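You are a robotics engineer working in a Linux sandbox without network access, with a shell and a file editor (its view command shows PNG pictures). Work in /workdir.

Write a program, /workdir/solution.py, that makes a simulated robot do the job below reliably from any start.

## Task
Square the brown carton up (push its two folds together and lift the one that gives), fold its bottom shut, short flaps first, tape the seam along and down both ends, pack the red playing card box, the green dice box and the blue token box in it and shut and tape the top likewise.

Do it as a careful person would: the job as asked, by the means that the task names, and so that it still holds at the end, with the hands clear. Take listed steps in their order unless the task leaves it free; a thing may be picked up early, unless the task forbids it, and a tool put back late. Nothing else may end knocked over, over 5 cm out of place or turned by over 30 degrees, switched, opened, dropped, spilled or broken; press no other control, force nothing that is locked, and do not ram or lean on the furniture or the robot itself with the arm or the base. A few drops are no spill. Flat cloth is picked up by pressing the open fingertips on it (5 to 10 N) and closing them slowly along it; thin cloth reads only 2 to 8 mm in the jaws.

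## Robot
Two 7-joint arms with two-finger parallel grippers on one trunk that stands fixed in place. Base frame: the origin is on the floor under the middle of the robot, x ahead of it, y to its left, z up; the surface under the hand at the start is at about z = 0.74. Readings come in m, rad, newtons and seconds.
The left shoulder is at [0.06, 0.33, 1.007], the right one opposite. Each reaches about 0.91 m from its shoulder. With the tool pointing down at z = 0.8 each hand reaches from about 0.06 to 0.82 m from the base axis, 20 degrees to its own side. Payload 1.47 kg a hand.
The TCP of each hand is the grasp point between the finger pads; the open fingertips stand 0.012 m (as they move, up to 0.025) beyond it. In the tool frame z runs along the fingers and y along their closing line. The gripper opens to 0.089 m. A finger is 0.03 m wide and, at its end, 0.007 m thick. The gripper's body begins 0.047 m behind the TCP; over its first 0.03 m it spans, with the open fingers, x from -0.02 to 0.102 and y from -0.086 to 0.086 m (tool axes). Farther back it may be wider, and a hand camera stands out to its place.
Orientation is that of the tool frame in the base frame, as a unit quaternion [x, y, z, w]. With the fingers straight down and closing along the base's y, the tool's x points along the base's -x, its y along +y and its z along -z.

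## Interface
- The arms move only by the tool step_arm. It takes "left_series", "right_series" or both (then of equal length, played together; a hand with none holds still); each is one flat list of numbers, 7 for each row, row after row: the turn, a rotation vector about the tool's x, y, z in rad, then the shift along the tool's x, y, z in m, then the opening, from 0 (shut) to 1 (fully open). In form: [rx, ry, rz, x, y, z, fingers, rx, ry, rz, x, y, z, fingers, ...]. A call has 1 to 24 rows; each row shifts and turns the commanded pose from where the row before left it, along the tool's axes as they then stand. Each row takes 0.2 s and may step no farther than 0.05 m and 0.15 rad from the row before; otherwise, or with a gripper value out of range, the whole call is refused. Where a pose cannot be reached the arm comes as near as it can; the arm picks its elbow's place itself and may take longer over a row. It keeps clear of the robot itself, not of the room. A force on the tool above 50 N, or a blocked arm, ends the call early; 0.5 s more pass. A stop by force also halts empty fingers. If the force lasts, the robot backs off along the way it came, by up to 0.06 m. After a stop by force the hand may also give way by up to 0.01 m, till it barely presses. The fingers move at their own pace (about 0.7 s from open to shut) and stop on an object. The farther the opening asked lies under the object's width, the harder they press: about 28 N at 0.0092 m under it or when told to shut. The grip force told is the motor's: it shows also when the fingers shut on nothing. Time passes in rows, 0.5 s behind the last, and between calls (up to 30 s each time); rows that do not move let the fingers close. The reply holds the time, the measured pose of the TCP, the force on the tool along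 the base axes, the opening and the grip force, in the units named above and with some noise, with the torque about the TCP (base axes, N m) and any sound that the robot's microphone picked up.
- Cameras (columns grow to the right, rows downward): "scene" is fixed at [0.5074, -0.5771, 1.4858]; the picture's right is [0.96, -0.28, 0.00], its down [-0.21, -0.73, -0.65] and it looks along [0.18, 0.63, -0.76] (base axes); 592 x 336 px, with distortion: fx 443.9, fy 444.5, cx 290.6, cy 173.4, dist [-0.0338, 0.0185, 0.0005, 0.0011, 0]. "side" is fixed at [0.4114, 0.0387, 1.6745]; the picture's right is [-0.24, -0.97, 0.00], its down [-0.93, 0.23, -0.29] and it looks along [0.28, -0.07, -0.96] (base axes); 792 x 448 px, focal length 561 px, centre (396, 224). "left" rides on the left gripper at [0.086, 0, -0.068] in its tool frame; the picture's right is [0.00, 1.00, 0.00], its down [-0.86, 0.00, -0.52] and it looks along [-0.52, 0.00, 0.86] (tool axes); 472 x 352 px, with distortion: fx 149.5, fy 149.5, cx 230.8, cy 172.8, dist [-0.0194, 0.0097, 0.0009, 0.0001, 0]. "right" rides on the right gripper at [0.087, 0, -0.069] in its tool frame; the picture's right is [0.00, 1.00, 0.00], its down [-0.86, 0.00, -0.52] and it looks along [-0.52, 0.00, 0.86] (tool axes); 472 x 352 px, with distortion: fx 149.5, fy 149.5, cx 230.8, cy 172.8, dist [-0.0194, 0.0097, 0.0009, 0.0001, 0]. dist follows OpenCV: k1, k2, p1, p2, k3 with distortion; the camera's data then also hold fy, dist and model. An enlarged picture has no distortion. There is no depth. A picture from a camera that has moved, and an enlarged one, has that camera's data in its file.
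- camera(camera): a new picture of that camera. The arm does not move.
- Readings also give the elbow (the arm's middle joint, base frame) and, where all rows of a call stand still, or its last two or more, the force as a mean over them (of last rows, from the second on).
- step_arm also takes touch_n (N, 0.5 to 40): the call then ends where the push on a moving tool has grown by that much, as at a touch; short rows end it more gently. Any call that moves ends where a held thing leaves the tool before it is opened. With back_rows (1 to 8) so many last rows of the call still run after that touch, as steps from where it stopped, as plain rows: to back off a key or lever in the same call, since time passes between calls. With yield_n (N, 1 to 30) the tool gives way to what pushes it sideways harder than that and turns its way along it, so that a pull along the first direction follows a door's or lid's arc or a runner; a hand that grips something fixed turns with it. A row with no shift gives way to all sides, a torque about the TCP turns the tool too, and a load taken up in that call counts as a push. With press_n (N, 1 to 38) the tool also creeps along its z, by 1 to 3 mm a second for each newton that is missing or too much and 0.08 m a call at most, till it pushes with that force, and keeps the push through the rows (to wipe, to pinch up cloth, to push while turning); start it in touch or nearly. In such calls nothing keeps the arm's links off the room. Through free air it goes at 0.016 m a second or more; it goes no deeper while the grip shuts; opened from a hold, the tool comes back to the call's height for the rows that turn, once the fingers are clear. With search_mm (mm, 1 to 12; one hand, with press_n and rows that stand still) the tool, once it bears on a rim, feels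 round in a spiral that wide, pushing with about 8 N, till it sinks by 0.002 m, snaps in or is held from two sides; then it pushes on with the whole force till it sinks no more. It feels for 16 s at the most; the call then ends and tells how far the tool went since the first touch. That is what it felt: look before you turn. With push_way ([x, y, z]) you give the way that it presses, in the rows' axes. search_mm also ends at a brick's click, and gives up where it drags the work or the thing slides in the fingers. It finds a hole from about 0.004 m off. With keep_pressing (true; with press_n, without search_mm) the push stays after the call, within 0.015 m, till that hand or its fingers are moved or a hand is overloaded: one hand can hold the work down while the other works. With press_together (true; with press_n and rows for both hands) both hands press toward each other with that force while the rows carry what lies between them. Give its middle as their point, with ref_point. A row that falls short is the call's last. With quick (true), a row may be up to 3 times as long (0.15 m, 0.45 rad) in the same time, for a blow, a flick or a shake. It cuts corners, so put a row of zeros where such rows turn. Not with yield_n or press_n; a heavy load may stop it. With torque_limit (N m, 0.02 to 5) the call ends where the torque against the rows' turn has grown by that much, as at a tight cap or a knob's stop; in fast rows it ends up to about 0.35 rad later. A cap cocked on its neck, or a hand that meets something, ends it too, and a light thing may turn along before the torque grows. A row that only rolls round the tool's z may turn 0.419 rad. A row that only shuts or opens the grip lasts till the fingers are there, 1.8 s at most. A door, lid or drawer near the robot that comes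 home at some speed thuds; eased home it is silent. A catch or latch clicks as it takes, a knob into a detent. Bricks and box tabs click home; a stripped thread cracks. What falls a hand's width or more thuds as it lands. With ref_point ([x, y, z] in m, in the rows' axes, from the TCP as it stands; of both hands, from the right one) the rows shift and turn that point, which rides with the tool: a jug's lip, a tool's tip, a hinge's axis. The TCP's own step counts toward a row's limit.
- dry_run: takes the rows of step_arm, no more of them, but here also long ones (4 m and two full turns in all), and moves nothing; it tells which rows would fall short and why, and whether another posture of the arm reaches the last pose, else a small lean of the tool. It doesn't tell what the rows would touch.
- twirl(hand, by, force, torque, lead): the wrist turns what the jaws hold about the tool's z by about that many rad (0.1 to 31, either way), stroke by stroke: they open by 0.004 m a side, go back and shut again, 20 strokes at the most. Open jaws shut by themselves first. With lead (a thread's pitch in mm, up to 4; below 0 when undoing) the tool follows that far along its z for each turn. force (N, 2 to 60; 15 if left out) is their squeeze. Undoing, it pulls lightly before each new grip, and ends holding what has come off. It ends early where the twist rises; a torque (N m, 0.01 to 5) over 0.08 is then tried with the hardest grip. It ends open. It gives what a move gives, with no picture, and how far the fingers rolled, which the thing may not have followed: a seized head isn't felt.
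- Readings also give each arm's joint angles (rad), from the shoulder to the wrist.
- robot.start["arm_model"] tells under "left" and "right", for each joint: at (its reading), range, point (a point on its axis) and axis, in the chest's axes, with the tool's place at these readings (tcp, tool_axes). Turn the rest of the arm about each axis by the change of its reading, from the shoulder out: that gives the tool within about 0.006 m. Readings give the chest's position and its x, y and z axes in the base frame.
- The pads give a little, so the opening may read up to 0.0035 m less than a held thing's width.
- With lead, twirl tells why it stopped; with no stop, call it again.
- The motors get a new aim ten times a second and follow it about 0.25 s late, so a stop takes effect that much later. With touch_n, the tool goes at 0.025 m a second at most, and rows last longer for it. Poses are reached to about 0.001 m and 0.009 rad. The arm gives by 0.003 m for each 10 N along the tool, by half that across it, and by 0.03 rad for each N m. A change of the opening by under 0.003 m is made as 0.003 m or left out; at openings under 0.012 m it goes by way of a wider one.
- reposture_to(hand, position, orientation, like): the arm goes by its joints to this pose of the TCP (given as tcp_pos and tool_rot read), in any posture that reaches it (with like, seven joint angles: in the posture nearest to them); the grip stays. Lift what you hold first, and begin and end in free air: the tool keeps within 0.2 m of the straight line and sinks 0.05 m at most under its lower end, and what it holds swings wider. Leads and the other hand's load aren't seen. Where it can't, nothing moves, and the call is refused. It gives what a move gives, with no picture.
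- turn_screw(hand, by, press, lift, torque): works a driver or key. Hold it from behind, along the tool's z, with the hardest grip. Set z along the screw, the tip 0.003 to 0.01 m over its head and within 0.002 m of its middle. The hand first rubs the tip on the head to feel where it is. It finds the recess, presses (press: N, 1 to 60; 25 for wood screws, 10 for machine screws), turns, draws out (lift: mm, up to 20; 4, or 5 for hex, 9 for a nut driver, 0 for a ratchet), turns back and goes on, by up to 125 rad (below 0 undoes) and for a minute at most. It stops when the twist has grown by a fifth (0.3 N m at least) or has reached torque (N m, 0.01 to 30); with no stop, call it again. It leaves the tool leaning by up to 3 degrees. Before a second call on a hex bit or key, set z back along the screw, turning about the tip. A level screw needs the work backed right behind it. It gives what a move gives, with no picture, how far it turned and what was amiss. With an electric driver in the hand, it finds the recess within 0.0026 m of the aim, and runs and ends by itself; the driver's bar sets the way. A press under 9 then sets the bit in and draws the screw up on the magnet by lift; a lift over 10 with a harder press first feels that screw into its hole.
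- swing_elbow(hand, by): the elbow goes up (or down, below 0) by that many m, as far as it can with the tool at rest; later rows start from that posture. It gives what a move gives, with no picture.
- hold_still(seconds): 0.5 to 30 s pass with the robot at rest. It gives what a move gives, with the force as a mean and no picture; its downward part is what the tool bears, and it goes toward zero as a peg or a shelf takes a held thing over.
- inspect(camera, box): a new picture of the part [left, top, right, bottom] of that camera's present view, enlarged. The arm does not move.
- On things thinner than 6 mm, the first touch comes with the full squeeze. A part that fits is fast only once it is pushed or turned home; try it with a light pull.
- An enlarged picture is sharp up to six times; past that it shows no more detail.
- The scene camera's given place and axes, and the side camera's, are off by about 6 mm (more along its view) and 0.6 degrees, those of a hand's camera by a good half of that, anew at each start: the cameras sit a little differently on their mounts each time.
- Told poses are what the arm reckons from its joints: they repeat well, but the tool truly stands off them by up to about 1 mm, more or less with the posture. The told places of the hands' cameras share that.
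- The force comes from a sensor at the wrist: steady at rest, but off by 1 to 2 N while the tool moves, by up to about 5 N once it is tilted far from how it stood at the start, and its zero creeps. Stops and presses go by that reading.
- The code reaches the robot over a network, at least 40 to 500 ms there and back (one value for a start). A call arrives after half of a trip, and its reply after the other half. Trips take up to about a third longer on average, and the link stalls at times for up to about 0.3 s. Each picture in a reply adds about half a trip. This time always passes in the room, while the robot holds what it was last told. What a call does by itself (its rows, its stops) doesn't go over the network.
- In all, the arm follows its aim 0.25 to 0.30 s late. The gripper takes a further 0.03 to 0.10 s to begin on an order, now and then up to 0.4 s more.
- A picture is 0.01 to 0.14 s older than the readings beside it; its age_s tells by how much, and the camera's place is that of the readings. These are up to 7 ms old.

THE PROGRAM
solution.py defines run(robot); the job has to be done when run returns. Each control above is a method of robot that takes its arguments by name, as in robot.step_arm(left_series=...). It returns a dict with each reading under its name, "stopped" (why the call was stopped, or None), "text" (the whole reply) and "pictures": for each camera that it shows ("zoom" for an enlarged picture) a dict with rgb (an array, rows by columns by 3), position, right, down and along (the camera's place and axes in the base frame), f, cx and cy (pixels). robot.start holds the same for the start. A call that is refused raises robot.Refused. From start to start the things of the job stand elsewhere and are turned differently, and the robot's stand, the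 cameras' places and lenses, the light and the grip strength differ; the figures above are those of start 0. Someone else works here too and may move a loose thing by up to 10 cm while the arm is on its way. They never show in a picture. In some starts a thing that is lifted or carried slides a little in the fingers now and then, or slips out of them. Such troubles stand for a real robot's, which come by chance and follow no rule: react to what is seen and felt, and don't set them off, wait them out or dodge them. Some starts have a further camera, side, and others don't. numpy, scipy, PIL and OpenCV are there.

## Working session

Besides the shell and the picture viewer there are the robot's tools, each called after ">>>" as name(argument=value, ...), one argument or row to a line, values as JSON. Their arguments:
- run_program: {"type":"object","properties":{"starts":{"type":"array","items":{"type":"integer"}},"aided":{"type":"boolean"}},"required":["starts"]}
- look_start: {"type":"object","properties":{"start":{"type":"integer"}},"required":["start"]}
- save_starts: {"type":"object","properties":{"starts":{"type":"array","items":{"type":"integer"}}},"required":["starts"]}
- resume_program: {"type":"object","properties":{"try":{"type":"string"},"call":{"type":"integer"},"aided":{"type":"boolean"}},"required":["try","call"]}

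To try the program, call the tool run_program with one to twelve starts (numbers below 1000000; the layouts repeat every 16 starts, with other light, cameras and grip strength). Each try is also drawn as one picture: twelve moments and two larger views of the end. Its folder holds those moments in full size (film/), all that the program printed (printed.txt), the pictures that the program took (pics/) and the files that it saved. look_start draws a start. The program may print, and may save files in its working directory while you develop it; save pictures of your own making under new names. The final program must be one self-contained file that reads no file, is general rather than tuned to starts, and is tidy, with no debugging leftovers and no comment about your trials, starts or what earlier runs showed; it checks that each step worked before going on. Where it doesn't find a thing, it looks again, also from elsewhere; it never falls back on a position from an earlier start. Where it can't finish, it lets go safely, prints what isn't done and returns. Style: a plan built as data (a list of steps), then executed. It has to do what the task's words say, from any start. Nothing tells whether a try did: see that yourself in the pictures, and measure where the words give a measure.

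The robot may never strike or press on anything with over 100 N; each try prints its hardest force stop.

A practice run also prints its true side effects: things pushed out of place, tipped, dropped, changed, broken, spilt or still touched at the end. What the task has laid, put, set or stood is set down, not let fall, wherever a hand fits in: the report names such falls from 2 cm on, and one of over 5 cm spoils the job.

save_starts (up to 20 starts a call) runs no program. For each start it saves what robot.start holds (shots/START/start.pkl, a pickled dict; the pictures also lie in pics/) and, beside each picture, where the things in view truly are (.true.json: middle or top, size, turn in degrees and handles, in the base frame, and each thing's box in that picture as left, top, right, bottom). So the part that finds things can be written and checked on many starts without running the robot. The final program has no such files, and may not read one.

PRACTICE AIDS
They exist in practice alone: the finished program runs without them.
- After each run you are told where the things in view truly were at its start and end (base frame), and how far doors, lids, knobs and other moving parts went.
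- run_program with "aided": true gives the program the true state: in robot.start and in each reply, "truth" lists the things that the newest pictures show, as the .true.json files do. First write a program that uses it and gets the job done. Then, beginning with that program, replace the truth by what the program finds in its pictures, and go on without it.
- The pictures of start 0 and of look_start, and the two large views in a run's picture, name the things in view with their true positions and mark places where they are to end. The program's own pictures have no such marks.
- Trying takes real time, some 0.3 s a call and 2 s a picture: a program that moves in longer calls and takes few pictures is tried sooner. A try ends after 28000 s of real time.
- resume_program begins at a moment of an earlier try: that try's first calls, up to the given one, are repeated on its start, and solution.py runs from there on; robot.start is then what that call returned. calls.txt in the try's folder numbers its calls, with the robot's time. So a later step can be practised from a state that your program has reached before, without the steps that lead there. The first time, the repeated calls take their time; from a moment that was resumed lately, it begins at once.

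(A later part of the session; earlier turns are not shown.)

```bash
cd /workdir; cat src/a_base.py src/b_shapes.py
```

```text
"""Square a flat carton, tape its bottom, pack three boxes and tape its top.

The job is the list PLAN at the end of this file. Everything is found with the two hand
cameras just before it is touched, and every step checks its own result.
Lengths are in metres, angles in degrees unless they are joint angles.
"""
import itertools
import re
from functools import cached_property, lru_cache
from typing import NamedTuple

import cv2
import numpy as np
from scipy.ndimage import uniform_filter
from scipy.optimize import least_squares
from scipy.spatial.transform import Rotation

X, Y, Z = np.eye(3)
HANDS = ("left", "right")
SIDE = {"left": -1, "right": 1}  # the end of the carton, along its length, that each hand works at
TABLE = 0.74
FULL_OPENING = 0.0888
FULL_STRETCH = 0.63


class Failure(Exception):
    """A step did not work."""


class Moved(Failure):
    """A thing is no longer where the hands were going."""


# ---------------------------------------------------------------------------- geometry

def unit(v):
    return np.asarray(v, float) / np.linalg.norm(v)


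def cos(degrees):
    return np.cos(np.radians(degrees))


def sin(degrees):
    return np.sin(np.radians(degrees))


def heading(yaw):
    return np.array([cos(yaw), sin(yaw), 0.0])


def yaw_of(v):
    return np.degrees(np.arctan2(v[1], v[0]))


def wrap(angle, period=360.0):
    return (angle + period / 2) % period - period / 2


def lacking(value, needed, unit_of_cost):
    """The cost of values that fall short of what is needed."""
    return np.sum((np.maximum(needed - np.asarray(value), 0) / unit_of_cost) ** 2)


def turn_vector(rot):
    return Rotation.from_matrix(rot).as_rotvec()


def turn_matrix(vector):
    return Rotation.from_rotvec(vector).as_matrix()


def tool_axes(z, x):
    """The tool's orientation with its fingers along z and its camera side toward x."""
    z = unit(z)
    x = unit(x - z * (x @ z))
    return np.column_stack([x, np.cross(z, x), z])


def leaning(toward, tilt, camera=None):
    """Fingers down, the wrist tilted toward a level direction; the camera on that side unless given."""
    return tool_axes(-Z * cos(tilt) - toward * sin(tilt), toward if camera is None else camera)


class Pose(NamedTuple):
    """An aim for one hand: the TCP, the tool's axes and the opening from 0 to 1."""
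    pos: np.ndarray
    rot: np.ndarray
    grip: float

    def moved(self, shift):
        return self._replace(pos=self.pos + shift)

    def opened(self, grip):
        return self._replace(grip=grip)


class Place(NamedTuple):
    """Where a thing stands on the table."""
    x: float
    y: float
    yaw: float

    @property
    def along(self):
        return heading(self.yaw)

    @property
    def across(self):
        return heading(self.yaw + 90)

    @property
    def axes(self):
        return np.column_stack([self.along, self.across, Z])

    def at(self, along=0.0, across=0.0, height=0.0):
        return np.array([self.x, self.y, TABLE + height]) + along * self.along + across * self.across

    def world(self, points):
        return np.asarray(points, float) @ self.axes.T + self.at()

    def local(self, points):
        return (np.asarray(points, float) - self.at()) @ self.axes

    def shifted(self, along=0.0, across=0.0, turn=0.0):
        return Place(*self.at(along, across)[:2], self.yaw + turn)

    def toward(self, other, share):
        return Place(*(np.array(self) + share * np.array([other.x - self.x, other.y - self.y, wrap(other.yaw - self.yaw)])))

    def distance(self, other):
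        return np.hypot(self.x - other.x, self.y - other.y)


def subdivided(starts, ways, step, turn):
    """For each hand, the poses from its start through its way, in short rows that keep the hands in time."""
    paths = {hand: [starts[hand]] for hand in ways}
    for goals in zip(*ways.values()):
        legs = [(path, path[-1], goal.pos - path[-1].pos, turn_vector(path[-1].rot.T @ goal.rot), goal.grip)
                for path, goal in zip(paths.values(), goals)]
        count = int(np.ceil(max(max(np.linalg.norm(shift) / step, np.linalg.norm(twist) / turn, 1.0)
                                for _, _, shift, twist, _ in legs) - 1e-6))
        for path, start, shift, twist, grip in legs:
            path += [Pose(start.pos + shift * share, start.rot @ turn_matrix(twist * share), grip)
                     for share in np.arange(1, count + 1) / count]
    return {hand: path[1:] for hand, path in paths.items()}


def tip_length(grip):
    """How far the fingertips stand beyond the TCP."""
    return 0.0245 - 0.0122 * grip ** 2


def touching(point, normal, rot, grip, gap=0.0):
    """The pose in which the fingertips meet a surface at a point, or stand off it by a gap."""
    corners = np.array([(x, side * (grip * FULL_OPENING / 2 + y), tip_length(grip) - back)
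                        for x in (-0.015, 0.015) for side in (-1, 1)
                        for y, back in ((0.0, 0.0), (0.006, 0.0), (0.0125, 0.009))]) @ rot.T
    height = corners @ normal
    weight = np.exp((height.min() - height) / 0.002)
    contact = weight @ corners / weight.sum()
    return Pose(point - contact + normal * (contact @ normal - height.min() + gap), rot, grip)


# ---------------------------------------------------------------------------- the arms

class Arm:
    """Kinematics of one arm, used to choose its posture and to tell what it can reach."""

    def __init__(self, hand, model, chest):
        self.hand = hand
        self.rest = np.array(model["at"])
        self.limits = np.array(model["range"])
        self.points = np.array(model["point"]) + chest
        self.axes = np.array([unit(axis) for axis in model["axis"]])
        self.tcp = np.array(model["tcp"]) + chest
        self.rot = Rotation.from_matrix(np.array(model["tool_axes"]).T).as_matrix()
        self.shoulder = self.points[1]

    def forward(self, joints):
        """The TCP, the tool's axes, and a point on each joint's axis with its direction."""
        turns = turn_matrix(self.axes * (joints - self.rest)[:, None])
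        rot, shift, points, axes = np.eye(3), np.zeros(3), [], []
        for point, axis, turn in zip(self.points, self.axes, turns):
            points.append(rot @ point + shift)
            axes.append(rot @ axis)
            shift = shift + rot @ (point - turn @ point)
            rot = rot @ turn
        return rot @ self.tcp + shift, rot @ self.rot, np.array(points), np.array(axes)

    def swivel(self, joints):
        """How far the elbow is swung outward from straight up."""
        points = self.forward(joints)[2]
        line = unit(points[4] - self.shoulder)
        up = unit(Z - line * line[2])
        elbow = points[3] - self.shoulder
        return np.degrees(np.arctan2(SIDE[self.hand] * elbow @ np.cross(line, up), elbow @ up))

    def stretch(self, pose):
        """How far the wrist is from the shoulder in a pose."""
        line = (pose.pos - self.shoulder) @ pose.rot
        return np.hypot(np.hypot(line[0], line[1]) - 0.076, line[2] - 0.247)

    def twist(self, pose):
        """How far the camera is turned outward from straight ahead of the arm; the wrist can do from -180 to 160."""
        return wrap(SIDE[self.hand] * (yaw_of(pose.pos - self.shoulder) - yaw_of(np.cross(Z, pose.rot[:, 1]))) + 12) - 12

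    def way_round(self, start, goal):
        """Poses from one with the fingers downward to another, turning the way round that the wrist allows."""
        turn = np.radians(wrap(yaw_of(goal.pos - self.shoulder) - yaw_of(start.pos - self.shoulder))
                          - SIDE[self.hand] * (self.twist(goal) - self.twist(start))) * Z
        lean = turn_vector((turn_matrix(turn) @ start.rot).T @ goal.rot)
        return [Pose(start.pos + share * (goal.pos - start.pos), turn_matrix(share * turn) @ start.rot @ turn_matrix(share * lean), goal.grip)
                for share in (1 / 3, 2 / 3, 1)]

    def within_reach(self, pose):
        """The pose, drawn level toward the shoulder as far as need be."""
        for _ in range(40):
            if self.stretch(pose) < FULL_STRETCH - 0.015:
                break
            pose = pose.moved(0.01 * unit((self.shoulder - pose.pos) * (1, 1, 0)))
        return pose

    def postures(self, pose, swivel):
        """The sets of joint angles that give a pose with the elbow swung out by an angle."""
        bearing = np.radians(yaw_of(pose.pos - 0.247 * pose.rot[:, 2] - self.shoulder))
        side, found = SIDE[self.hand], []
        for wrist in (1.0, -1.0):
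            joints = np.array([bearing + 0.8 * side, -0.3, -0.8 * side, 2.0, 0.0, wrist, 0.0])
            left_over = self.forward(joints)[1].T @ pose.rot
            joints[6] = np.arctan2(left_over[1, 0] - left_over[0, 1], left_over[0, 0] + left_over[1, 1])
            joints = self.solve(joints, pose, swivel)
            if joints is not None:
                twin = np.r_[joints[:3] * (1, -1, 1) + (np.pi, 0, np.pi), joints[3:]]
                found += [each for each in wrap(np.array([joints, twin]), 2 * np.pi) if self.room(each).min() > 0.02]
        return found

    def solve(self, joints, pose, swivel=None):
        """The nearest joint angles for a pose, within their limits unless a swivel is asked for; None if there are none."""
        for _ in range(40):
            pos, rot, points, axes = self.forward(joints)
            error = np.r_[pose.pos - pos, 0.3 * turn_vector(pose.rot @ rot.T)]
            jacobian = np.vstack([np.cross(axes, pos - points).T, 0.3 * axes.T])
            if swivel is not None:
                swung = self.swivel(joints)
                error = np.r_[error, 0.1 * np.radians(swivel - swung)]
                swing = [np.radians(self.swivel(joints + 1e-4 * joint) - swung) * 1e3 for joint in np.eye(7)[:4]]
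                jacobian = np.vstack([jacobian, swing + [0.0] * 3])
            if np.linalg.norm(error) < 5e-4:
                return joints
            change = jacobian.T @ np.linalg.solve(jacobian @ jacobian.T + 1e-4 * np.eye(len(error)), error)
            joints = joints + change * min(1.0, 0.3 / np.abs(change).max())
            if swivel is None:
                joints = np.clip(joints, *self.limits.T)
        return None

    def room(self, joints):
        return np.minimum(joints - self.limits[:, 0], self.limits[:, 1] - joints)

    def effort(self, joints, path, elbow):
        """The cost of following a path from a posture: for joints that near their stops or race, and for an elbow astray."""
        track = [joints]
        for pose in path:
            track.append(self.solve(track[-1], pose))
            if track[-1] is None:
                return np.inf
        swivels = [self.swivel(each) for each in track]
        return (lacking(self.room(np.array(track)).min(0), (0.6, 0.3, 0.6, 0.3, 0.9, 0.3, 0.2), 0.15)
                + lacking([min(swivels) - elbow[0], elbow[1] - max(swivels)], 0, 12) + lacking(0.5, np.abs(np.diff(track, axis=0)).max(), 0.2))


# ---------------------------------------------------------------------------- the things

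BOARD = 0.0035                    # the carton: its board's thickness,
LENGTH, WIDTH = 0.2, 0.14         # its inside,
LONG_HINGE, SHORT_HINGE = 0.0455, 0.041  # the flaps' hinges above its middle,
FLAP = 0.071                      # and the flaps' length
END, FLANK = LENGTH / 2 + BOARD, WIDTH / 2 + BOARD  # its outer faces from its middle
LID = LONG_HINGE + BOARD / 2
MIDDLE = {"lying": FLANK, "on flaps": LONG_HINGE + FLAP, "upright": LID}  # the height of its middle in each stance

BOXES = {"red": (0.058, 0.089, 0.020), "green": (0.052, 0.055, 0.036), "blue": (0.055, 0.070, 0.032)}

GUN_MIDDLE = 0.029                # the gun as it lies, its nose toward +x
GUN_HANDLE = np.array([-0.089, -0.0165, GUN_MIDDLE])
GUN_ROLL = np.array([0.036, 0.010, GUN_MIDDLE])
GUN_ROLLER = np.array([0.1415, -0.0505, GUN_MIDDLE])
ROLLER_RADIUS = 0.012


class Block(NamedTuple):
    """A cuboid. With rings, a drum that shows these circles (radius, height) in place of its edges."""
    centre: np.ndarray
    half: tuple
    axes: np.ndarray = np.eye(3)
    rings: tuple = ()

    def placed(self, rot, shift):
        return self._replace(centre=rot @ self.centre + shift, axes=rot @ self.axes)

    def outline(self, spacing):
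        """Points on the edges and the edges' directions, in the block's own axes."""
        points, tangents = [], []
        for radius, height in self.rings:
            for angle in np.arange(0, 360, np.degrees(spacing / radius)):
                points.append(radius * heading(angle) + height * Z)
                tangents.append(heading(angle + 90))
        for axis in range(0 if self.rings else 3):
            count = int(2 * self.half[axis] / spacing)
            for share, one, other in itertools.product((np.arange(count) + 0.5) / max(count, 1), (-1, 1), (-1, 1)):
                points.append(np.roll([2 * share - 1, one, other], axis) * self.half)
                tangents.append(np.eye(3)[axis])
        return np.reshape(points, (-1, 3)), np.reshape(tangents, (-1, 3))

    def gap(self, points):
        """How far points are outside the block; below zero inside."""
        beyond = np.abs((points - self.centre) @ self.axes) - self.half
        return np.linalg.norm(np.maximum(beyond, 0), axis=-1) + np.minimum(beyond.max(-1), 0)

    def hides(self, points, eye):
        """Which points lie behind or in the block, as seen from an eye."""
        start = (points - self.centre) @ self.axes
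        ray = (eye - points) @ self.axes + 1e-9
        half = np.array(self.half) - 0.0004
        near, far = (-half - start) / ray, (half - start) / ray
        return np.maximum(np.minimum(near, far).max(-1), 0) < np.minimum(np.maximum(near, far).min(-1), 1)


def stood(blocks, place):
    return [block.placed(place.axes, place.at()) for block in blocks]


def carton_blocks(stance, square=90.0, upper=(0, 0, 0, 0), lower=0):
    """The four walls, the upper flaps and the lower ones, each in the order near, right, far, left."""
    slant = WIDTH * heading(square)
    corners = np.array([0 * X, LENGTH * X, LENGTH * X + slant, slant]) - (LENGTH * X + slant) / 2
    walls, flaps = [], {1: [], -1: []}
    for index, (start, end) in enumerate(zip(corners, np.roll(corners, -1, 0))):
        along, half = unit(end - start), np.linalg.norm(end - start) / 2
        out, hinge = np.cross(along, Z), (LONG_HINGE, SHORT_HINGE)[index % 2]
        middle = (start + end + out * BOARD) / 2
        walls.append(Block(middle, (half, BOARD / 2, hinge), np.column_stack([along, out, Z])))
        for way, fold in ((1, upper[index]), (-1, lower)):
            reach = way * Z * cos(fold) - out * sin(fold)
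            flaps[way].append(Block(middle + way * hinge * Z + reach * FLAP / 2, (half - 0.003, BOARD / 2, FLAP / 2),
                                    np.column_stack([along, np.cross(along, reach), reach])))
    blocks = walls + flaps[1] + flaps[-1]
    if stance == "lying":
        return [block.placed(np.column_stack([X, Z, -Y]), (slant[1] / 2 + BOARD) * Z) for block in blocks]
    return [block.placed(np.eye(3), MIDDLE[stance] * Z) for block in blocks]


def box_blocks(colour):
    half = np.array(BOXES[colour]) / 2
    return [Block(half[2] * Z, tuple(half))]


def gun_blocks():
    return [Block(GUN_HANDLE, (0.064, 0.0102, 0.013)),
            Block(GUN_ROLL, (0.042, 0.042, 0.024), rings=((0.054, 0.024), (0.036, 0.024))),
            Block(GUN_ROLLER, (0.009, 0.009, 0.025), rings=((ROLLER_RADIUS, 0.025),))]


def leaflet_blocks():
    """The leaning leaflet behind the work, from the middle of its foot."""
    return [Block(np.array([0.065, 0, 0.13]), (0.01, 0.215, 0.145), turn_matrix(np.radians(23) * Y)),
            Block(np.array([0.14, 0, 0.1]), (0.06, 0.215, 0.1))]


def hand_blocks(pose):
    """The room that a hand takes: its camera, its body, the wrist, and the fingers with their knuckles."""
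    spread, tip = pose.grip * FULL_OPENING / 2, tip_length(pose.grip)
    parts = [((0.089, 0, -0.085), (0.014, 0.013, 0.017)), ((0, 0, -0.098), (0.031, 0.05, 0.052)),
             ((-0.045, 0, -0.102), (0.012, 0.03, 0.019)), ((0, 0, -0.22), (0.038, 0.038, 0.07))]
    for side in (-1, 1):
        parts += [((0, side * (spread + 0.0063), tip - 0.025), (0.0158, 0.007, 0.026)),
                  ((0, side * (spread + 0.014), tip - 0.053), (0.018, 0.016, 0.009)),
                  ((0, side * (spread + 0.019), tip - 0.078), (0.02, 0.025, 0.018))]
    return [Block(np.array(centre), half).placed(pose.rot, pose.pos) for centre, half in parts]


def edge_points(blocks, spacing=0.005):
    return np.concatenate([block.centre + block.outline(spacing)[0] @ block.axes.T for block in blocks])


@lru_cache
def hand_points(grip):
    return edge_points(hand_blocks(Pose(np.zeros(3), np.eye(3), grip)))


def clearance(points, blocks):
    return min(block.gap(points).min() for block in blocks)


def hand_room(pose, blocks):
    return clearance(hand_points(round(pose.grip, 2)) @ pose.rot.T + pose.pos, blocks)
```

```bash
cd /workdir; cat src/c_sight.py src/d_survey.py src/e_rig.py
```

```text
# ---------------------------------------------------------------------------- pictures

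class View:
    """A picture, the geometry of the camera that took it, and the blocks that stood in its way."""

    def __init__(self, rgb, position, axes, focal, centre, in_the_way=()):
        self.rgb = rgb
        self.position = np.asarray(position, float)
        self.axes = np.asarray(axes, float)
        self.focal = focal
        self.centre = np.asarray(centre, float)
        self.in_the_way = list(in_the_way)

    @classmethod
    def of(cls, picture):
        return cls(picture["rgb"], picture["position"], [picture[key] for key in ("right", "down", "along")],
                   picture["f"], (picture["cx"] - 0.5, picture["cy"] - 0.5))

    @property
    def size(self):
        return np.array(self.rgb.shape[1::-1])

    def placed(self, rot, shift):
        return View(self.rgb, rot @ self.position + shift, self.axes @ rot.T, self.focal, self.centre,
                    [block.placed(rot, shift) for block in self.in_the_way])

    def project(self, points):
        local = (np.asarray(points) - self.position) @ self.axes.T
        return self.centre + self.focal * local[..., :2] / np.maximum(local[..., 2:], 1e-3)

    def scale(self, point):
        return self.focal / np.linalg.norm(point - self.position)

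    def shows(self, points, blocks=()):
        pixels = self.project(points)
        seen = np.all((pixels > 2) & (pixels < self.size - 3), -1)
        for block in (*self.in_the_way, *blocks):
            seen &= ~block.hides(points, self.position)
        return seen

    @cached_property
    def tones(self):
        """Brightness, red against green, and green against blue, all as logarithms."""
        red, green, blue = np.log(cv2.GaussianBlur(np.float32(self.rgb), (0, 0), 0.7) + 10).transpose(2, 0, 1)
        return np.dstack([(red + 2 * green + blue) / 4, red - green, green - blue])

    @cached_property
    def unhidden(self):
        """One for the pixels that show none of the blocks in the way, zero for the others."""
        pixels = np.stack(np.meshgrid(*(np.arange(1, side, 4) for side in self.size)), -1)
        rays = np.dstack([(pixels - self.centre) / self.focal, np.ones(pixels.shape[:2])]) @ self.axes
        free = np.ones(pixels.shape[:2], np.float32)
        for block in self.in_the_way:
            free[block.hides(self.position + rays, self.position)] = 0
        return cv2.resize(cv2.erode(free, None), self.rgb.shape[1::-1])

    def tones_at(self, points):
        return sample(self.tones, self.project(points))

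    def edge_maps(self, blur):
        """For each of twelve directions, how near each pixel is to an edge that runs across it."""
        tones = cv2.GaussianBlur(self.tones * EDGE_WEIGHTS, (0, 0), 0.8)
        right, down = cv2.Scharr(tones, -1, 1, 0) / 32, cv2.Scharr(tones, -1, 0, 1) / 32
        slopes = [np.linalg.norm(right * np.float32(cos(a)) + down * np.float32(sin(a)), axis=-1) for a in range(0, 180, 15)]
        disc = cv2.getStructuringElement(cv2.MORPH_ELLIPSE, (2 * int(blur) + 1,) * 2)
        maps = [np.maximum(slope - 1.5 * slopes[index - 6], 0) for index, slope in enumerate(slopes)]
        maps = [cv2.GaussianBlur(cv2.dilate(edge / (edge + 0.03), disc), (0, 0), blur / 2 + 0.5) for edge in maps]
        return np.array([edge - cv2.GaussianBlur(edge, (0, 0), 4 * blur + 8) / 2 - 0.08 for edge in maps]) * self.unhidden


EDGE_WEIGHTS = np.float32([1.0, 2.0, 1.0])


def sample(image, pixels):
    flat = np.float32(pixels).reshape(len(pixels), -1, 2)
    return cv2.remap(image, flat, None, cv2.INTER_LINEAR, borderMode=cv2.BORDER_REPLICATE).reshape(*pixels.shape[:-1], -1)


class Fit(NamedTuple):
    """A thing as it was found: its place, the angles that give its shape, and how much of its outline was there."""
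    place: Place
    angles: np.ndarray
    support: float


class Outline:
    """The edges of a thing's blocks, to be matched with the edges in pictures."""

    def __init__(self, build, angles=(), spacing=0.008):
        self.build = build
        self.angles = np.array(angles, float)
        outlines = [block.outline(spacing) for block in build(*angles)]
        self.owner = np.concatenate([[index] * len(points) for index, (points, _) in enumerate(outlines)]).astype(int)
        self.points, self.tangents = (np.concatenate(part) for part in zip(*outlines))

    def placed(self, place, angles):
        """The blocks, the points and the edges' directions in the base frame."""
        blocks = stood(self.build(*angles), place)
        centres, axes = (np.array([getattr(block, part) for block in blocks])[self.owner] for part in ("centre", "axes"))
        return blocks, centres + np.einsum("nij,nj->ni", axes, self.points), np.einsum("nij,nj->ni", axes, self.tangents)

    def scores(self, views, maps, place, angles, shifts):
        """How well the outline lies on edges, for each of some shifts."""
        blocks, points, tangents = self.placed(place, angles)
        scores = np.zeros(len(shifts))
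        for view, edges in zip(views, maps):
            own = ~np.any([block.hides(points, view.position) for block in blocks], 0)
            normals = edge_normals(view, points[own], tangents[own])
            bins = np.round(np.degrees(np.arctan2(normals[:, 1], normals[:, 0])) / 15).astype(int) % 12
            pixels = np.round(view.project(points[own] + shifts[:, None])).astype(int)
            inside = np.all((pixels >= 0) & (pixels < view.size), -1)
            column, row = np.clip(pixels, 0, view.size - 1).transpose(2, 0, 1)
            scores += (edges[bins, row, column] * inside).sum(1)
        return scores

    def search(self, views, guess, reach, turn, step=0.004, turn_step=3, shapes=None):
        """The best place on a grid around a guess. Of several shapes, given by their angles, the best is kept."""
        offsets = np.arange(-reach, reach + step / 2, step)
        shifts = np.array([(x, y, 0) for x in offsets for y in offsets])
        maps = [view.edge_maps(step / 2 * view.scale(guess.at())) for view in views]
        found = []
        for angles, yaw in itertools.product(shapes or [self.angles], guess.yaw + np.arange(-turn, turn + turn_step / 2, turn_step)):
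            scores = self.scores(views, maps, guess._replace(yaw=yaw), angles, shifts)
            x, y, _ = shifts[scores.argmax()]
            found.append((scores.max(), Place(guess.x + x, guess.y + y, yaw), tuple(angles)))
        _, place, self.angles = max(found)
        return place

    def bend(self, views, place, choices):
        """The best angles, tried one at a time from the choices for each."""
        maps = [view.edge_maps(0.002 * view.scale(place.at())) for view in views]
        angles = list(self.angles)
        for index, values in choices.items():
            angles[index] = max(values, key=lambda value: self.scores(
                views, maps, place, angles[:index] + [value] + angles[index + 1:], np.zeros((1, 3)))[0])
        return angles

    def matches(self, view, place, angles, window):
        """Which points are in view, and for those the nearest clear edge: its pixel, normal and weight."""
        blocks, points, tangents = self.placed(place, angles)
        seen = np.flatnonzero(view.shows(points, blocks))
        if not len(seen):
            return seen, np.zeros((0, 2)), np.zeros((0, 2)), np.zeros(0)
        pixels, normals = view.project(points[seen]), edge_normals(view, points[seen], tangents[seen])
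        spread = max(1.5, window * view.scale(place.at()))
        offsets = np.arange(-np.ceil(2 * spread) - 1, np.ceil(2 * spread) + 1.1, 0.5)
        lines = pixels[:, None] + offsets[:, None] * normals[:, None]
        tones = sum(sample(view.tones, lines + side * normals[:, None, ::-1] * (1, -1)) for side in (-1.5, 0, 1.5)) / 3
        slope = np.linalg.norm((tones[:, 2:] - tones[:, :-2]) * EDGE_WEIGHTS, axis=-1)
        before, here, after = slope[:, :-2], slope[:, 1:-1], slope[:, 2:]
        clear = (here >= before) * (here > after) * here ** 2 / (here ** 2 + 0.04 ** 2) * here ** 0.25
        pick = np.arange(len(seen)), (clear * np.exp(-(offsets[2:-2] / spread) ** 2 / 2)).argmax(1)
        peak = 0.25 * (after[pick] - before[pick]) / np.maximum(2 * here[pick] - before[pick] - after[pick], 1e-6)
        found = offsets[2:-2][pick[1]] + np.clip(peak, -0.25, 0.25)
        return seen, pixels + found[:, None] * normals, normals, (clear[pick] > 0) * here[pick] ** 2 / (here[pick] ** 2 + 0.03 ** 2)

    def refine(self, views, place, angles=None, windows=(0.004, 0.003, 0.002, 0.001, 0.001)):
        """Moves and bends the outline onto the nearest edges."""
        state = np.r_[place, self.angles if angles is None else angles]
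        units = np.r_[0.001, 0.001, 0.5, np.ones(len(state) - 3)]
        for window in windows:
            matched = [self.matches(view, Place(*state[:3]), state[3:], window) for view in views]

            def misses(change):
                trial = state + change * units
                points = self.placed(Place(*trial[:3]), trial[3:])[1]
                return np.concatenate([((view.project(points[seen]) - pixels) * normals).sum(1)
                                       for view, (seen, pixels, normals, _) in zip(views, matched)])

            weights = np.concatenate([match[3] for match in matched])
            miss = misses(0)
            slopes = np.array([misses(change) - miss for change in np.eye(len(state))]).T
            change = np.zeros(len(state))
            for scale in (4, 2, 1, 1):
                trust = weights / (1 + ((miss + slopes @ change) / scale) ** 2)
                change = -np.linalg.solve(slopes.T @ (slopes * trust[:, None]) + 0.05 * np.eye(len(state)), slopes.T @ (trust * miss))
            state = state + change * units
        support = np.sum(weights * (np.abs(miss + slopes @ change) < 1.5)) / max(len(weights), 30)
        return Fit(Place(*state[:3]), state[3:], support)


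def edge_normals(view, points, tangents):
    along = view.project(points + 0.001 * tangents) - view.project(points)
    return along[:, ::-1] * (1, -1) / (np.linalg.norm(along, axis=1, keepdims=True) + 1e-9)


def corrected(view, pose, error):
    """A view from a hand's camera, given how far that camera sits off its told place in the tool's axes."""
    rot = turn_matrix(pose.rot @ error[3:])
    return View(view.rgb, view.position + pose.rot @ error[:3], view.axes @ rot.T, view.focal, view.centre, view.in_the_way)


def mount_errors(shots, outline):
    """The errors of the hand cameras' mounts, from shots (hand, pose, view, fit) of one thing at rest."""
    matched = [outline.matches(view, fit.place, fit.angles, 0.001) for _, _, view, fit in shots]
    usual = np.tile([0.0025] * 3 + [0.004] * 3, (2, 1))
    first = shots[0][3]

    def misses(state):
        errors = dict(zip(HANDS, state[3:].reshape(2, 6) * usual))
        points = outline.placed(Place(*(first.place + state[:3] * (0.001, 0.001, 0.5))), first.angles)[1]
        parts = [0.25 * weights * ((corrected(view, pose, errors[hand]).project(points[seen]) - pixels) * normals).sum(1)
                 for (hand, pose, view, _), (seen, pixels, normals, weights) in zip(shots, matched)]
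        return np.concatenate([*parts, 0.5 * state[3:]])

    state = least_squares(misses, np.zeros(15), loss="soft_l1", f_scale=0.3, diff_step=1e-3).x
    return dict(zip(HANDS, state[3:].reshape(2, 6) * usual))


# ---------------------------------------------------------------------------- the view from above

CELL = 0.004
REDNESS, BROWNNESS = np.array([0, 1, -1]), np.array([0, 1, 1])


class Look(NamedTuple):
    """How a thing looks from above: its hue, its full contrast in that hue, its height, its patches and its symmetry."""
    hue: np.ndarray
    contrast: float
    height: float
    patches: tuple
    period: float


LOOKS = {"carton": Look(-REDNESS, 0.25, 0.01, ((0, 0, 0.17, 0.114),), 180),
         "gun": Look(REDNESS, 0.6, 0.05, ((*GUN_HANDLE[:2], 0.064, 0.0105), (*GUN_ROLL[:2], 0.031, 0.031)), 360),
         **{colour: Look(np.array(hue), contrast, BOXES[colour][2], ((0, 0, BOXES[colour][0] / 2, BOXES[colour][1] / 2),), 180)
            for colour, hue, contrast in (("red", REDNESS, 0.9), ("green", (0, -1, 0.5), 1.2), ("blue", (0, -0.4, -1), 1.4))}}


def level_grid(place, reach, height):
    offsets = np.arange(-round(reach / CELL), round(reach / CELL) + 1) * CELL
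    return place.at(height=height) + offsets[:, None, None] * place.along + offsets[None, :, None] * place.across


def hue_map(view, grid, hue, blocks=()):
    """A hue over a grid of points, counted from its usual value there, and where the view shows the grid."""
    seen = view.shows(grid.reshape(-1, 3), blocks).reshape(grid.shape[:2])
    values = view.tones_at(grid) @ hue
    return np.float32((values - (np.median(values[seen]) if seen.any() else 0)) * seen), np.float32(seen)


def spot(views, look, guess, reach, blocks=()):
    """The place within reach of a guess where a thing stands out best from its surroundings, and by what share of its contrast."""
    size = max(np.hypot(abs(x) + a, abs(y) + b) for x, y, a, b in look.patches) + 0.02
    grid = level_grid(guess._replace(yaw=0), reach + size, look.height)
    maps = [hue_map(view, grid, look.hue, blocks) for view in views]
    maps = [(np.clip(values / look.contrast, -0.5, 1), seen) for values, seen in maps]
    within = np.linalg.norm(grid - guess.at(height=look.height), axis=-1) < reach + 0.02
    best = (-np.inf, guess)
    for yaw in np.arange(0, look.period, 10):
        local = Place(0, 0, yaw).local(level_grid(Place(0, 0, 0), size, 0))
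        outside = np.min([np.maximum(abs(local[..., 0] - x) - a, abs(local[..., 1] - y) - b) for x, y, a, b in look.patches], 0)
        kernels = [np.float32(part / part.sum()) for part in (outside < 0, (outside > 0.003) & (outside < 0.02))]
        total, count = 0, 0
        for values, seen in maps:
            (inner, inner_seen), (outer, outer_seen) = (
                [cv2.filter2D(image, -1, kernel, borderType=cv2.BORDER_CONSTANT) for image in (values, seen)] for kernel in kernels)
            weight = np.minimum(inner_seen, outer_seen) ** 2
            total = total + weight * (inner / (inner_seen + 1e-3) - outer / (outer_seen + 1e-3))
            count = count + weight
        scores = total / np.maximum(count, 0.8) * within
        best = max(best, (scores.max(), Place(*grid.reshape(-1, 3)[scores.argmax(), :2], yaw)))
    return best[::-1]


def border(views, start, reach, span, slide, rise):
    """The middle of the clearest straight border ahead of a place at which wood begins (rise 1) or ends (rise -1)."""
    best = (-np.inf, start)
    ahead, aside = np.arange(0, reach, CELL), np.arange(-span / 2 - slide, span / 2 + slide, 2 * CELL)
    for turn in np.arange(-24, 25, 2):
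        place = start.shifted(turn=turn)
        grid = place.at() + ahead[:, None, None] * place.along + aside[None, :, None] * place.across
        total, count = 0, 0
        for values, seen in (hue_map(view, grid, BROWNNESS) for view in views):
            both = seen[4:] * seen[:-4]
            total = total + np.clip(rise * (values[4:] - values[:-4]), -0.4, 0.4) * both
            count = count + both
        scores = uniform_filter(total / np.maximum(count, 1), (3, int(span / 2 / CELL)), mode="constant")
        row, column = np.unravel_index(scores.argmax(), scores.shape)
        best = max(best, (scores.max(), place.shifted(ahead[row + 2], aside[column])))
    return best[::-1]


# ---------------------------------------------------------------------------- the robot

class Rig:
    """The robot: it takes its hands along paths of poses, and pictures with their cameras."""

    def __init__(self, robot):
        self.robot = robot
        self.reading = dict(robot.start)
        self.arms = {hand: Arm(hand, robot.start["arm_model"][hand], np.array(robot.start["chest position"])) for hand in HANDS}
        self.aim = {hand: self.measured(hand, 1.0) for hand in HANDS}
        self.lens = {hand: View.of(robot.start["pictures"][hand]).placed(pose.rot.T, -pose.pos @ pose.rot)
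                     for hand, pose in self.aim.items()}
        self.mount_error = {hand: np.zeros(6) for hand in HANDS}
        self.zero = {hand: np.zeros(3) for hand in HANDS}
        self.holding = dict.fromkeys(HANDS)
        self.sounds = []

    def call(self, name, **arguments):
        reply = getattr(self.robot, name)(**arguments)
        self.reading.update(reply)
        for line in re.findall(r"heard: (.*)", reply["text"]):
            self.sounds += re.findall(r"\w+", line)
        return reply

    def measured(self, hand, grip=None):
        rot = Rotation.from_quat(self.reading[hand + "_tool_rot"]).as_matrix()
        return Pose(np.array(self.reading[hand + "_tcp_pos"]), rot, self.aim[hand].grip if grip is None else grip)

    def force(self, hand):
        return self.reading[hand + "_wrist_force"] - self.zero[hand]

    def tare(self, *hands):
        self.zero.update({hand: np.array(self.reading[hand + "_wrist_force"]) for hand in hands})

    def width(self, hand):
        return self.reading[hand + "_gripper_width"]

    def joints(self, hand):
        return np.array(self.reading[hand + "_joint angles"])

    def move(self, step=0.04, turn=0.13, rest=0, touch=None, **ways):
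        """Takes hands through their poses, in time with each other. True where a touch ended the move."""
        ways = {hand: way if isinstance(way, list) else [way] for hand, way in ways.items()}
        return self.play({hand: path + path[-1:] * rest for hand, path in subdivided(self.aim, ways, step, turn).items()}, touch)

    def play(self, paths, touch):
        arguments = {"touch_n": touch} if touch else {}
        while any(paths.values()):
            for hand, path in paths.items():
                rows = []
                for pose in path[:24]:
                    last, self.aim[hand] = self.aim[hand], pose
                    rows += [*turn_vector(last.rot.T @ pose.rot), *(pose.pos - last.pos) @ last.rot, pose.grip]
                arguments[hand + "_series"] = [float(number) for number in rows]
            reply = self.call("step_arm", **arguments)
            stop = reply["stopped"]
            if stop or "out of reach" in reply["text"]:
                self.aim.update({hand: self.measured(hand) for hand in paths})
                if not stop:
                    raise Failure("a hand cannot reach its place")
                if "held thing left" not in stop:
                    if touch and "touch" in stop:
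                        return True
                    raise Failure("the arm was stopped: " + stop)
                if any(self.holding[hand] for hand in paths):
                    raise Failure("what the hand held has slipped out")
                row = re.search(r"row (\d+)", stop)
                done = int(row.group(1)) if row else 24
                return self.move(step=0.02, touch=touch, **{hand: path[done:] or path[-1:] for hand, path in paths.items()})
            paths = {hand: path[24:] for hand, path in paths.items()}
        return False

    def shift(self, hand, by, **options):
        return self.move(**{hand: self.aim[hand].moved(by)}, **options)

    def bear(self, poses_at, gap, force, give, deepest):
        """Narrows a gap until the hands in `poses_at(gap)` push with a force; `give` is in m per N. Returns that gap."""
        outward = {hand: unit(pose.pos - poses_at(0)[hand].pos) for hand, pose in poses_at(0.01).items()}
        for _ in range(8):
            self.move(step=0.004, rest=2, **poses_at(gap))
            missing = force - np.mean([self.force(hand) @ way for hand, way in outward.items()])
            if abs(missing) < 1.5:
                return gap
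            if gap <= deepest:
                break
            gap = max(gap - np.clip(missing * give, -0.006, 0.006), deepest)
        raise Failure("the hands do not meet what they should press on")

    def grip(self, **openings):
        self.move(**{hand: self.aim[hand].opened(grip) for hand, grip in openings.items()})

    def settle(self, *hands):
        """In free air: takes the measured pose as the start of the next move, which then makes up for any drift."""
        self.aim.update({hand: self.measured(hand) for hand in hands})

    def approach(self, elbow=(-12, 70), **ways):
        """In free air: takes hands to the first poses of their ways, in postures from which the arms follow the rest with ease."""
        for hand, way in ways.items():
            arm, joints = self.arms[hand], self.joints(hand)
            lead = subdivided(self.aim, {hand: arm.way_round(self.aim[hand], way[0])}, 0.08, 0.25)[hand]
            path = subdivided({hand: way[0]}, {hand: way}, 0.08, 0.25)[hand]
            options = [(arm.effort(joints, lead + path, elbow), ())]
            if options[0][0] > 2:
                options += [(1 + arm.effort(start, path, elbow) + 0.15 * np.sum((start - joints)[:6] ** 2), tuple(start))
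                            for swivel in np.linspace(elbow[0] + 12, elbow[1] - 10, 4) for start in arm.postures(way[0], swivel)]
            effort, start = min(options)
            if effort == np.inf:
                raise Failure("a hand cannot reach its place")
            if start:
                self.reposture(hand, way[0], np.array(start))
        self.move(**{hand: self.arms[hand].way_round(self.aim[hand], way[0]) for hand, way in ways.items()})
        self.settle(*ways)

    def reposture(self, hand, pose, joints):
        """Goes to a pose by the joints, if need be in stages."""
        arm = self.arms[hand]
        start = self.joints(hand)
        for parts in (1, 2, 4):
            try:
                for share in np.arange(1, parts + 1) / parts:
                    like = start + share * (joints - start)
                    pos, rot = (pose.pos, pose.rot) if share == 1 else arm.forward(like)[:2]
                    pos = np.r_[pos[:2], max(pos[2], min(pose.pos[2], self.aim[hand].pos[2]))]
                    stop = self.call("reposture_to", hand=hand, position=pos.tolist(), like=like.tolist(),
                                     orientation=Rotation.from_matrix(rot).as_quat().tolist())["stopped"]
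                    self.settle(hand)
                    if stop:
                        raise Failure("the arm was stopped: " + stop)
                return
            except self.robot.Refused:
                start = self.joints(hand)
        raise Failure("the arm finds no way to its next posture")

    def rise(self, height, hands=HANDS):
        """Takes hands straight up to a height over the table, if they are lower."""
        low = {hand: self.arms[hand].within_reach(self.aim[hand].moved((TABLE + height - self.aim[hand].pos[2]) * Z))
               for hand in hands if self.aim[hand].pos[2] < TABLE + height - 0.01}
        if low:
            self.move(**low)

    def picture(self, hand, points=None, margin=0.0):
        """A new picture from a hand's camera, enlarged to show the given points with a margin around them."""
        poses = {each: self.measured(each, self.width(each) / FULL_OPENING) for each in HANDS}
        lens = self.lens[hand].placed(poses[hand].rot, poses[hand].pos)
        low, high = np.zeros(2), lens.size
        if points is not None:
            pixels = lens.project(np.concatenate([points + margin * way for way in (X, Y, -X, -Y)]))
            low = np.clip(pixels.min(0) - 4, 0, lens.size - 60)
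            high = np.clip(pixels.max(0) + 4, low + 60, lens.size)
        view = View.of(self.call("inspect", camera=hand, box=[int(edge) for edge in (*low, *high)])["pictures"]["zoom"])
        view.in_the_way = [block for pose in poses.values() for block in hand_blocks(pose)[1:]]
        return corrected(view, poses[hand], self.mount_error[hand])
```

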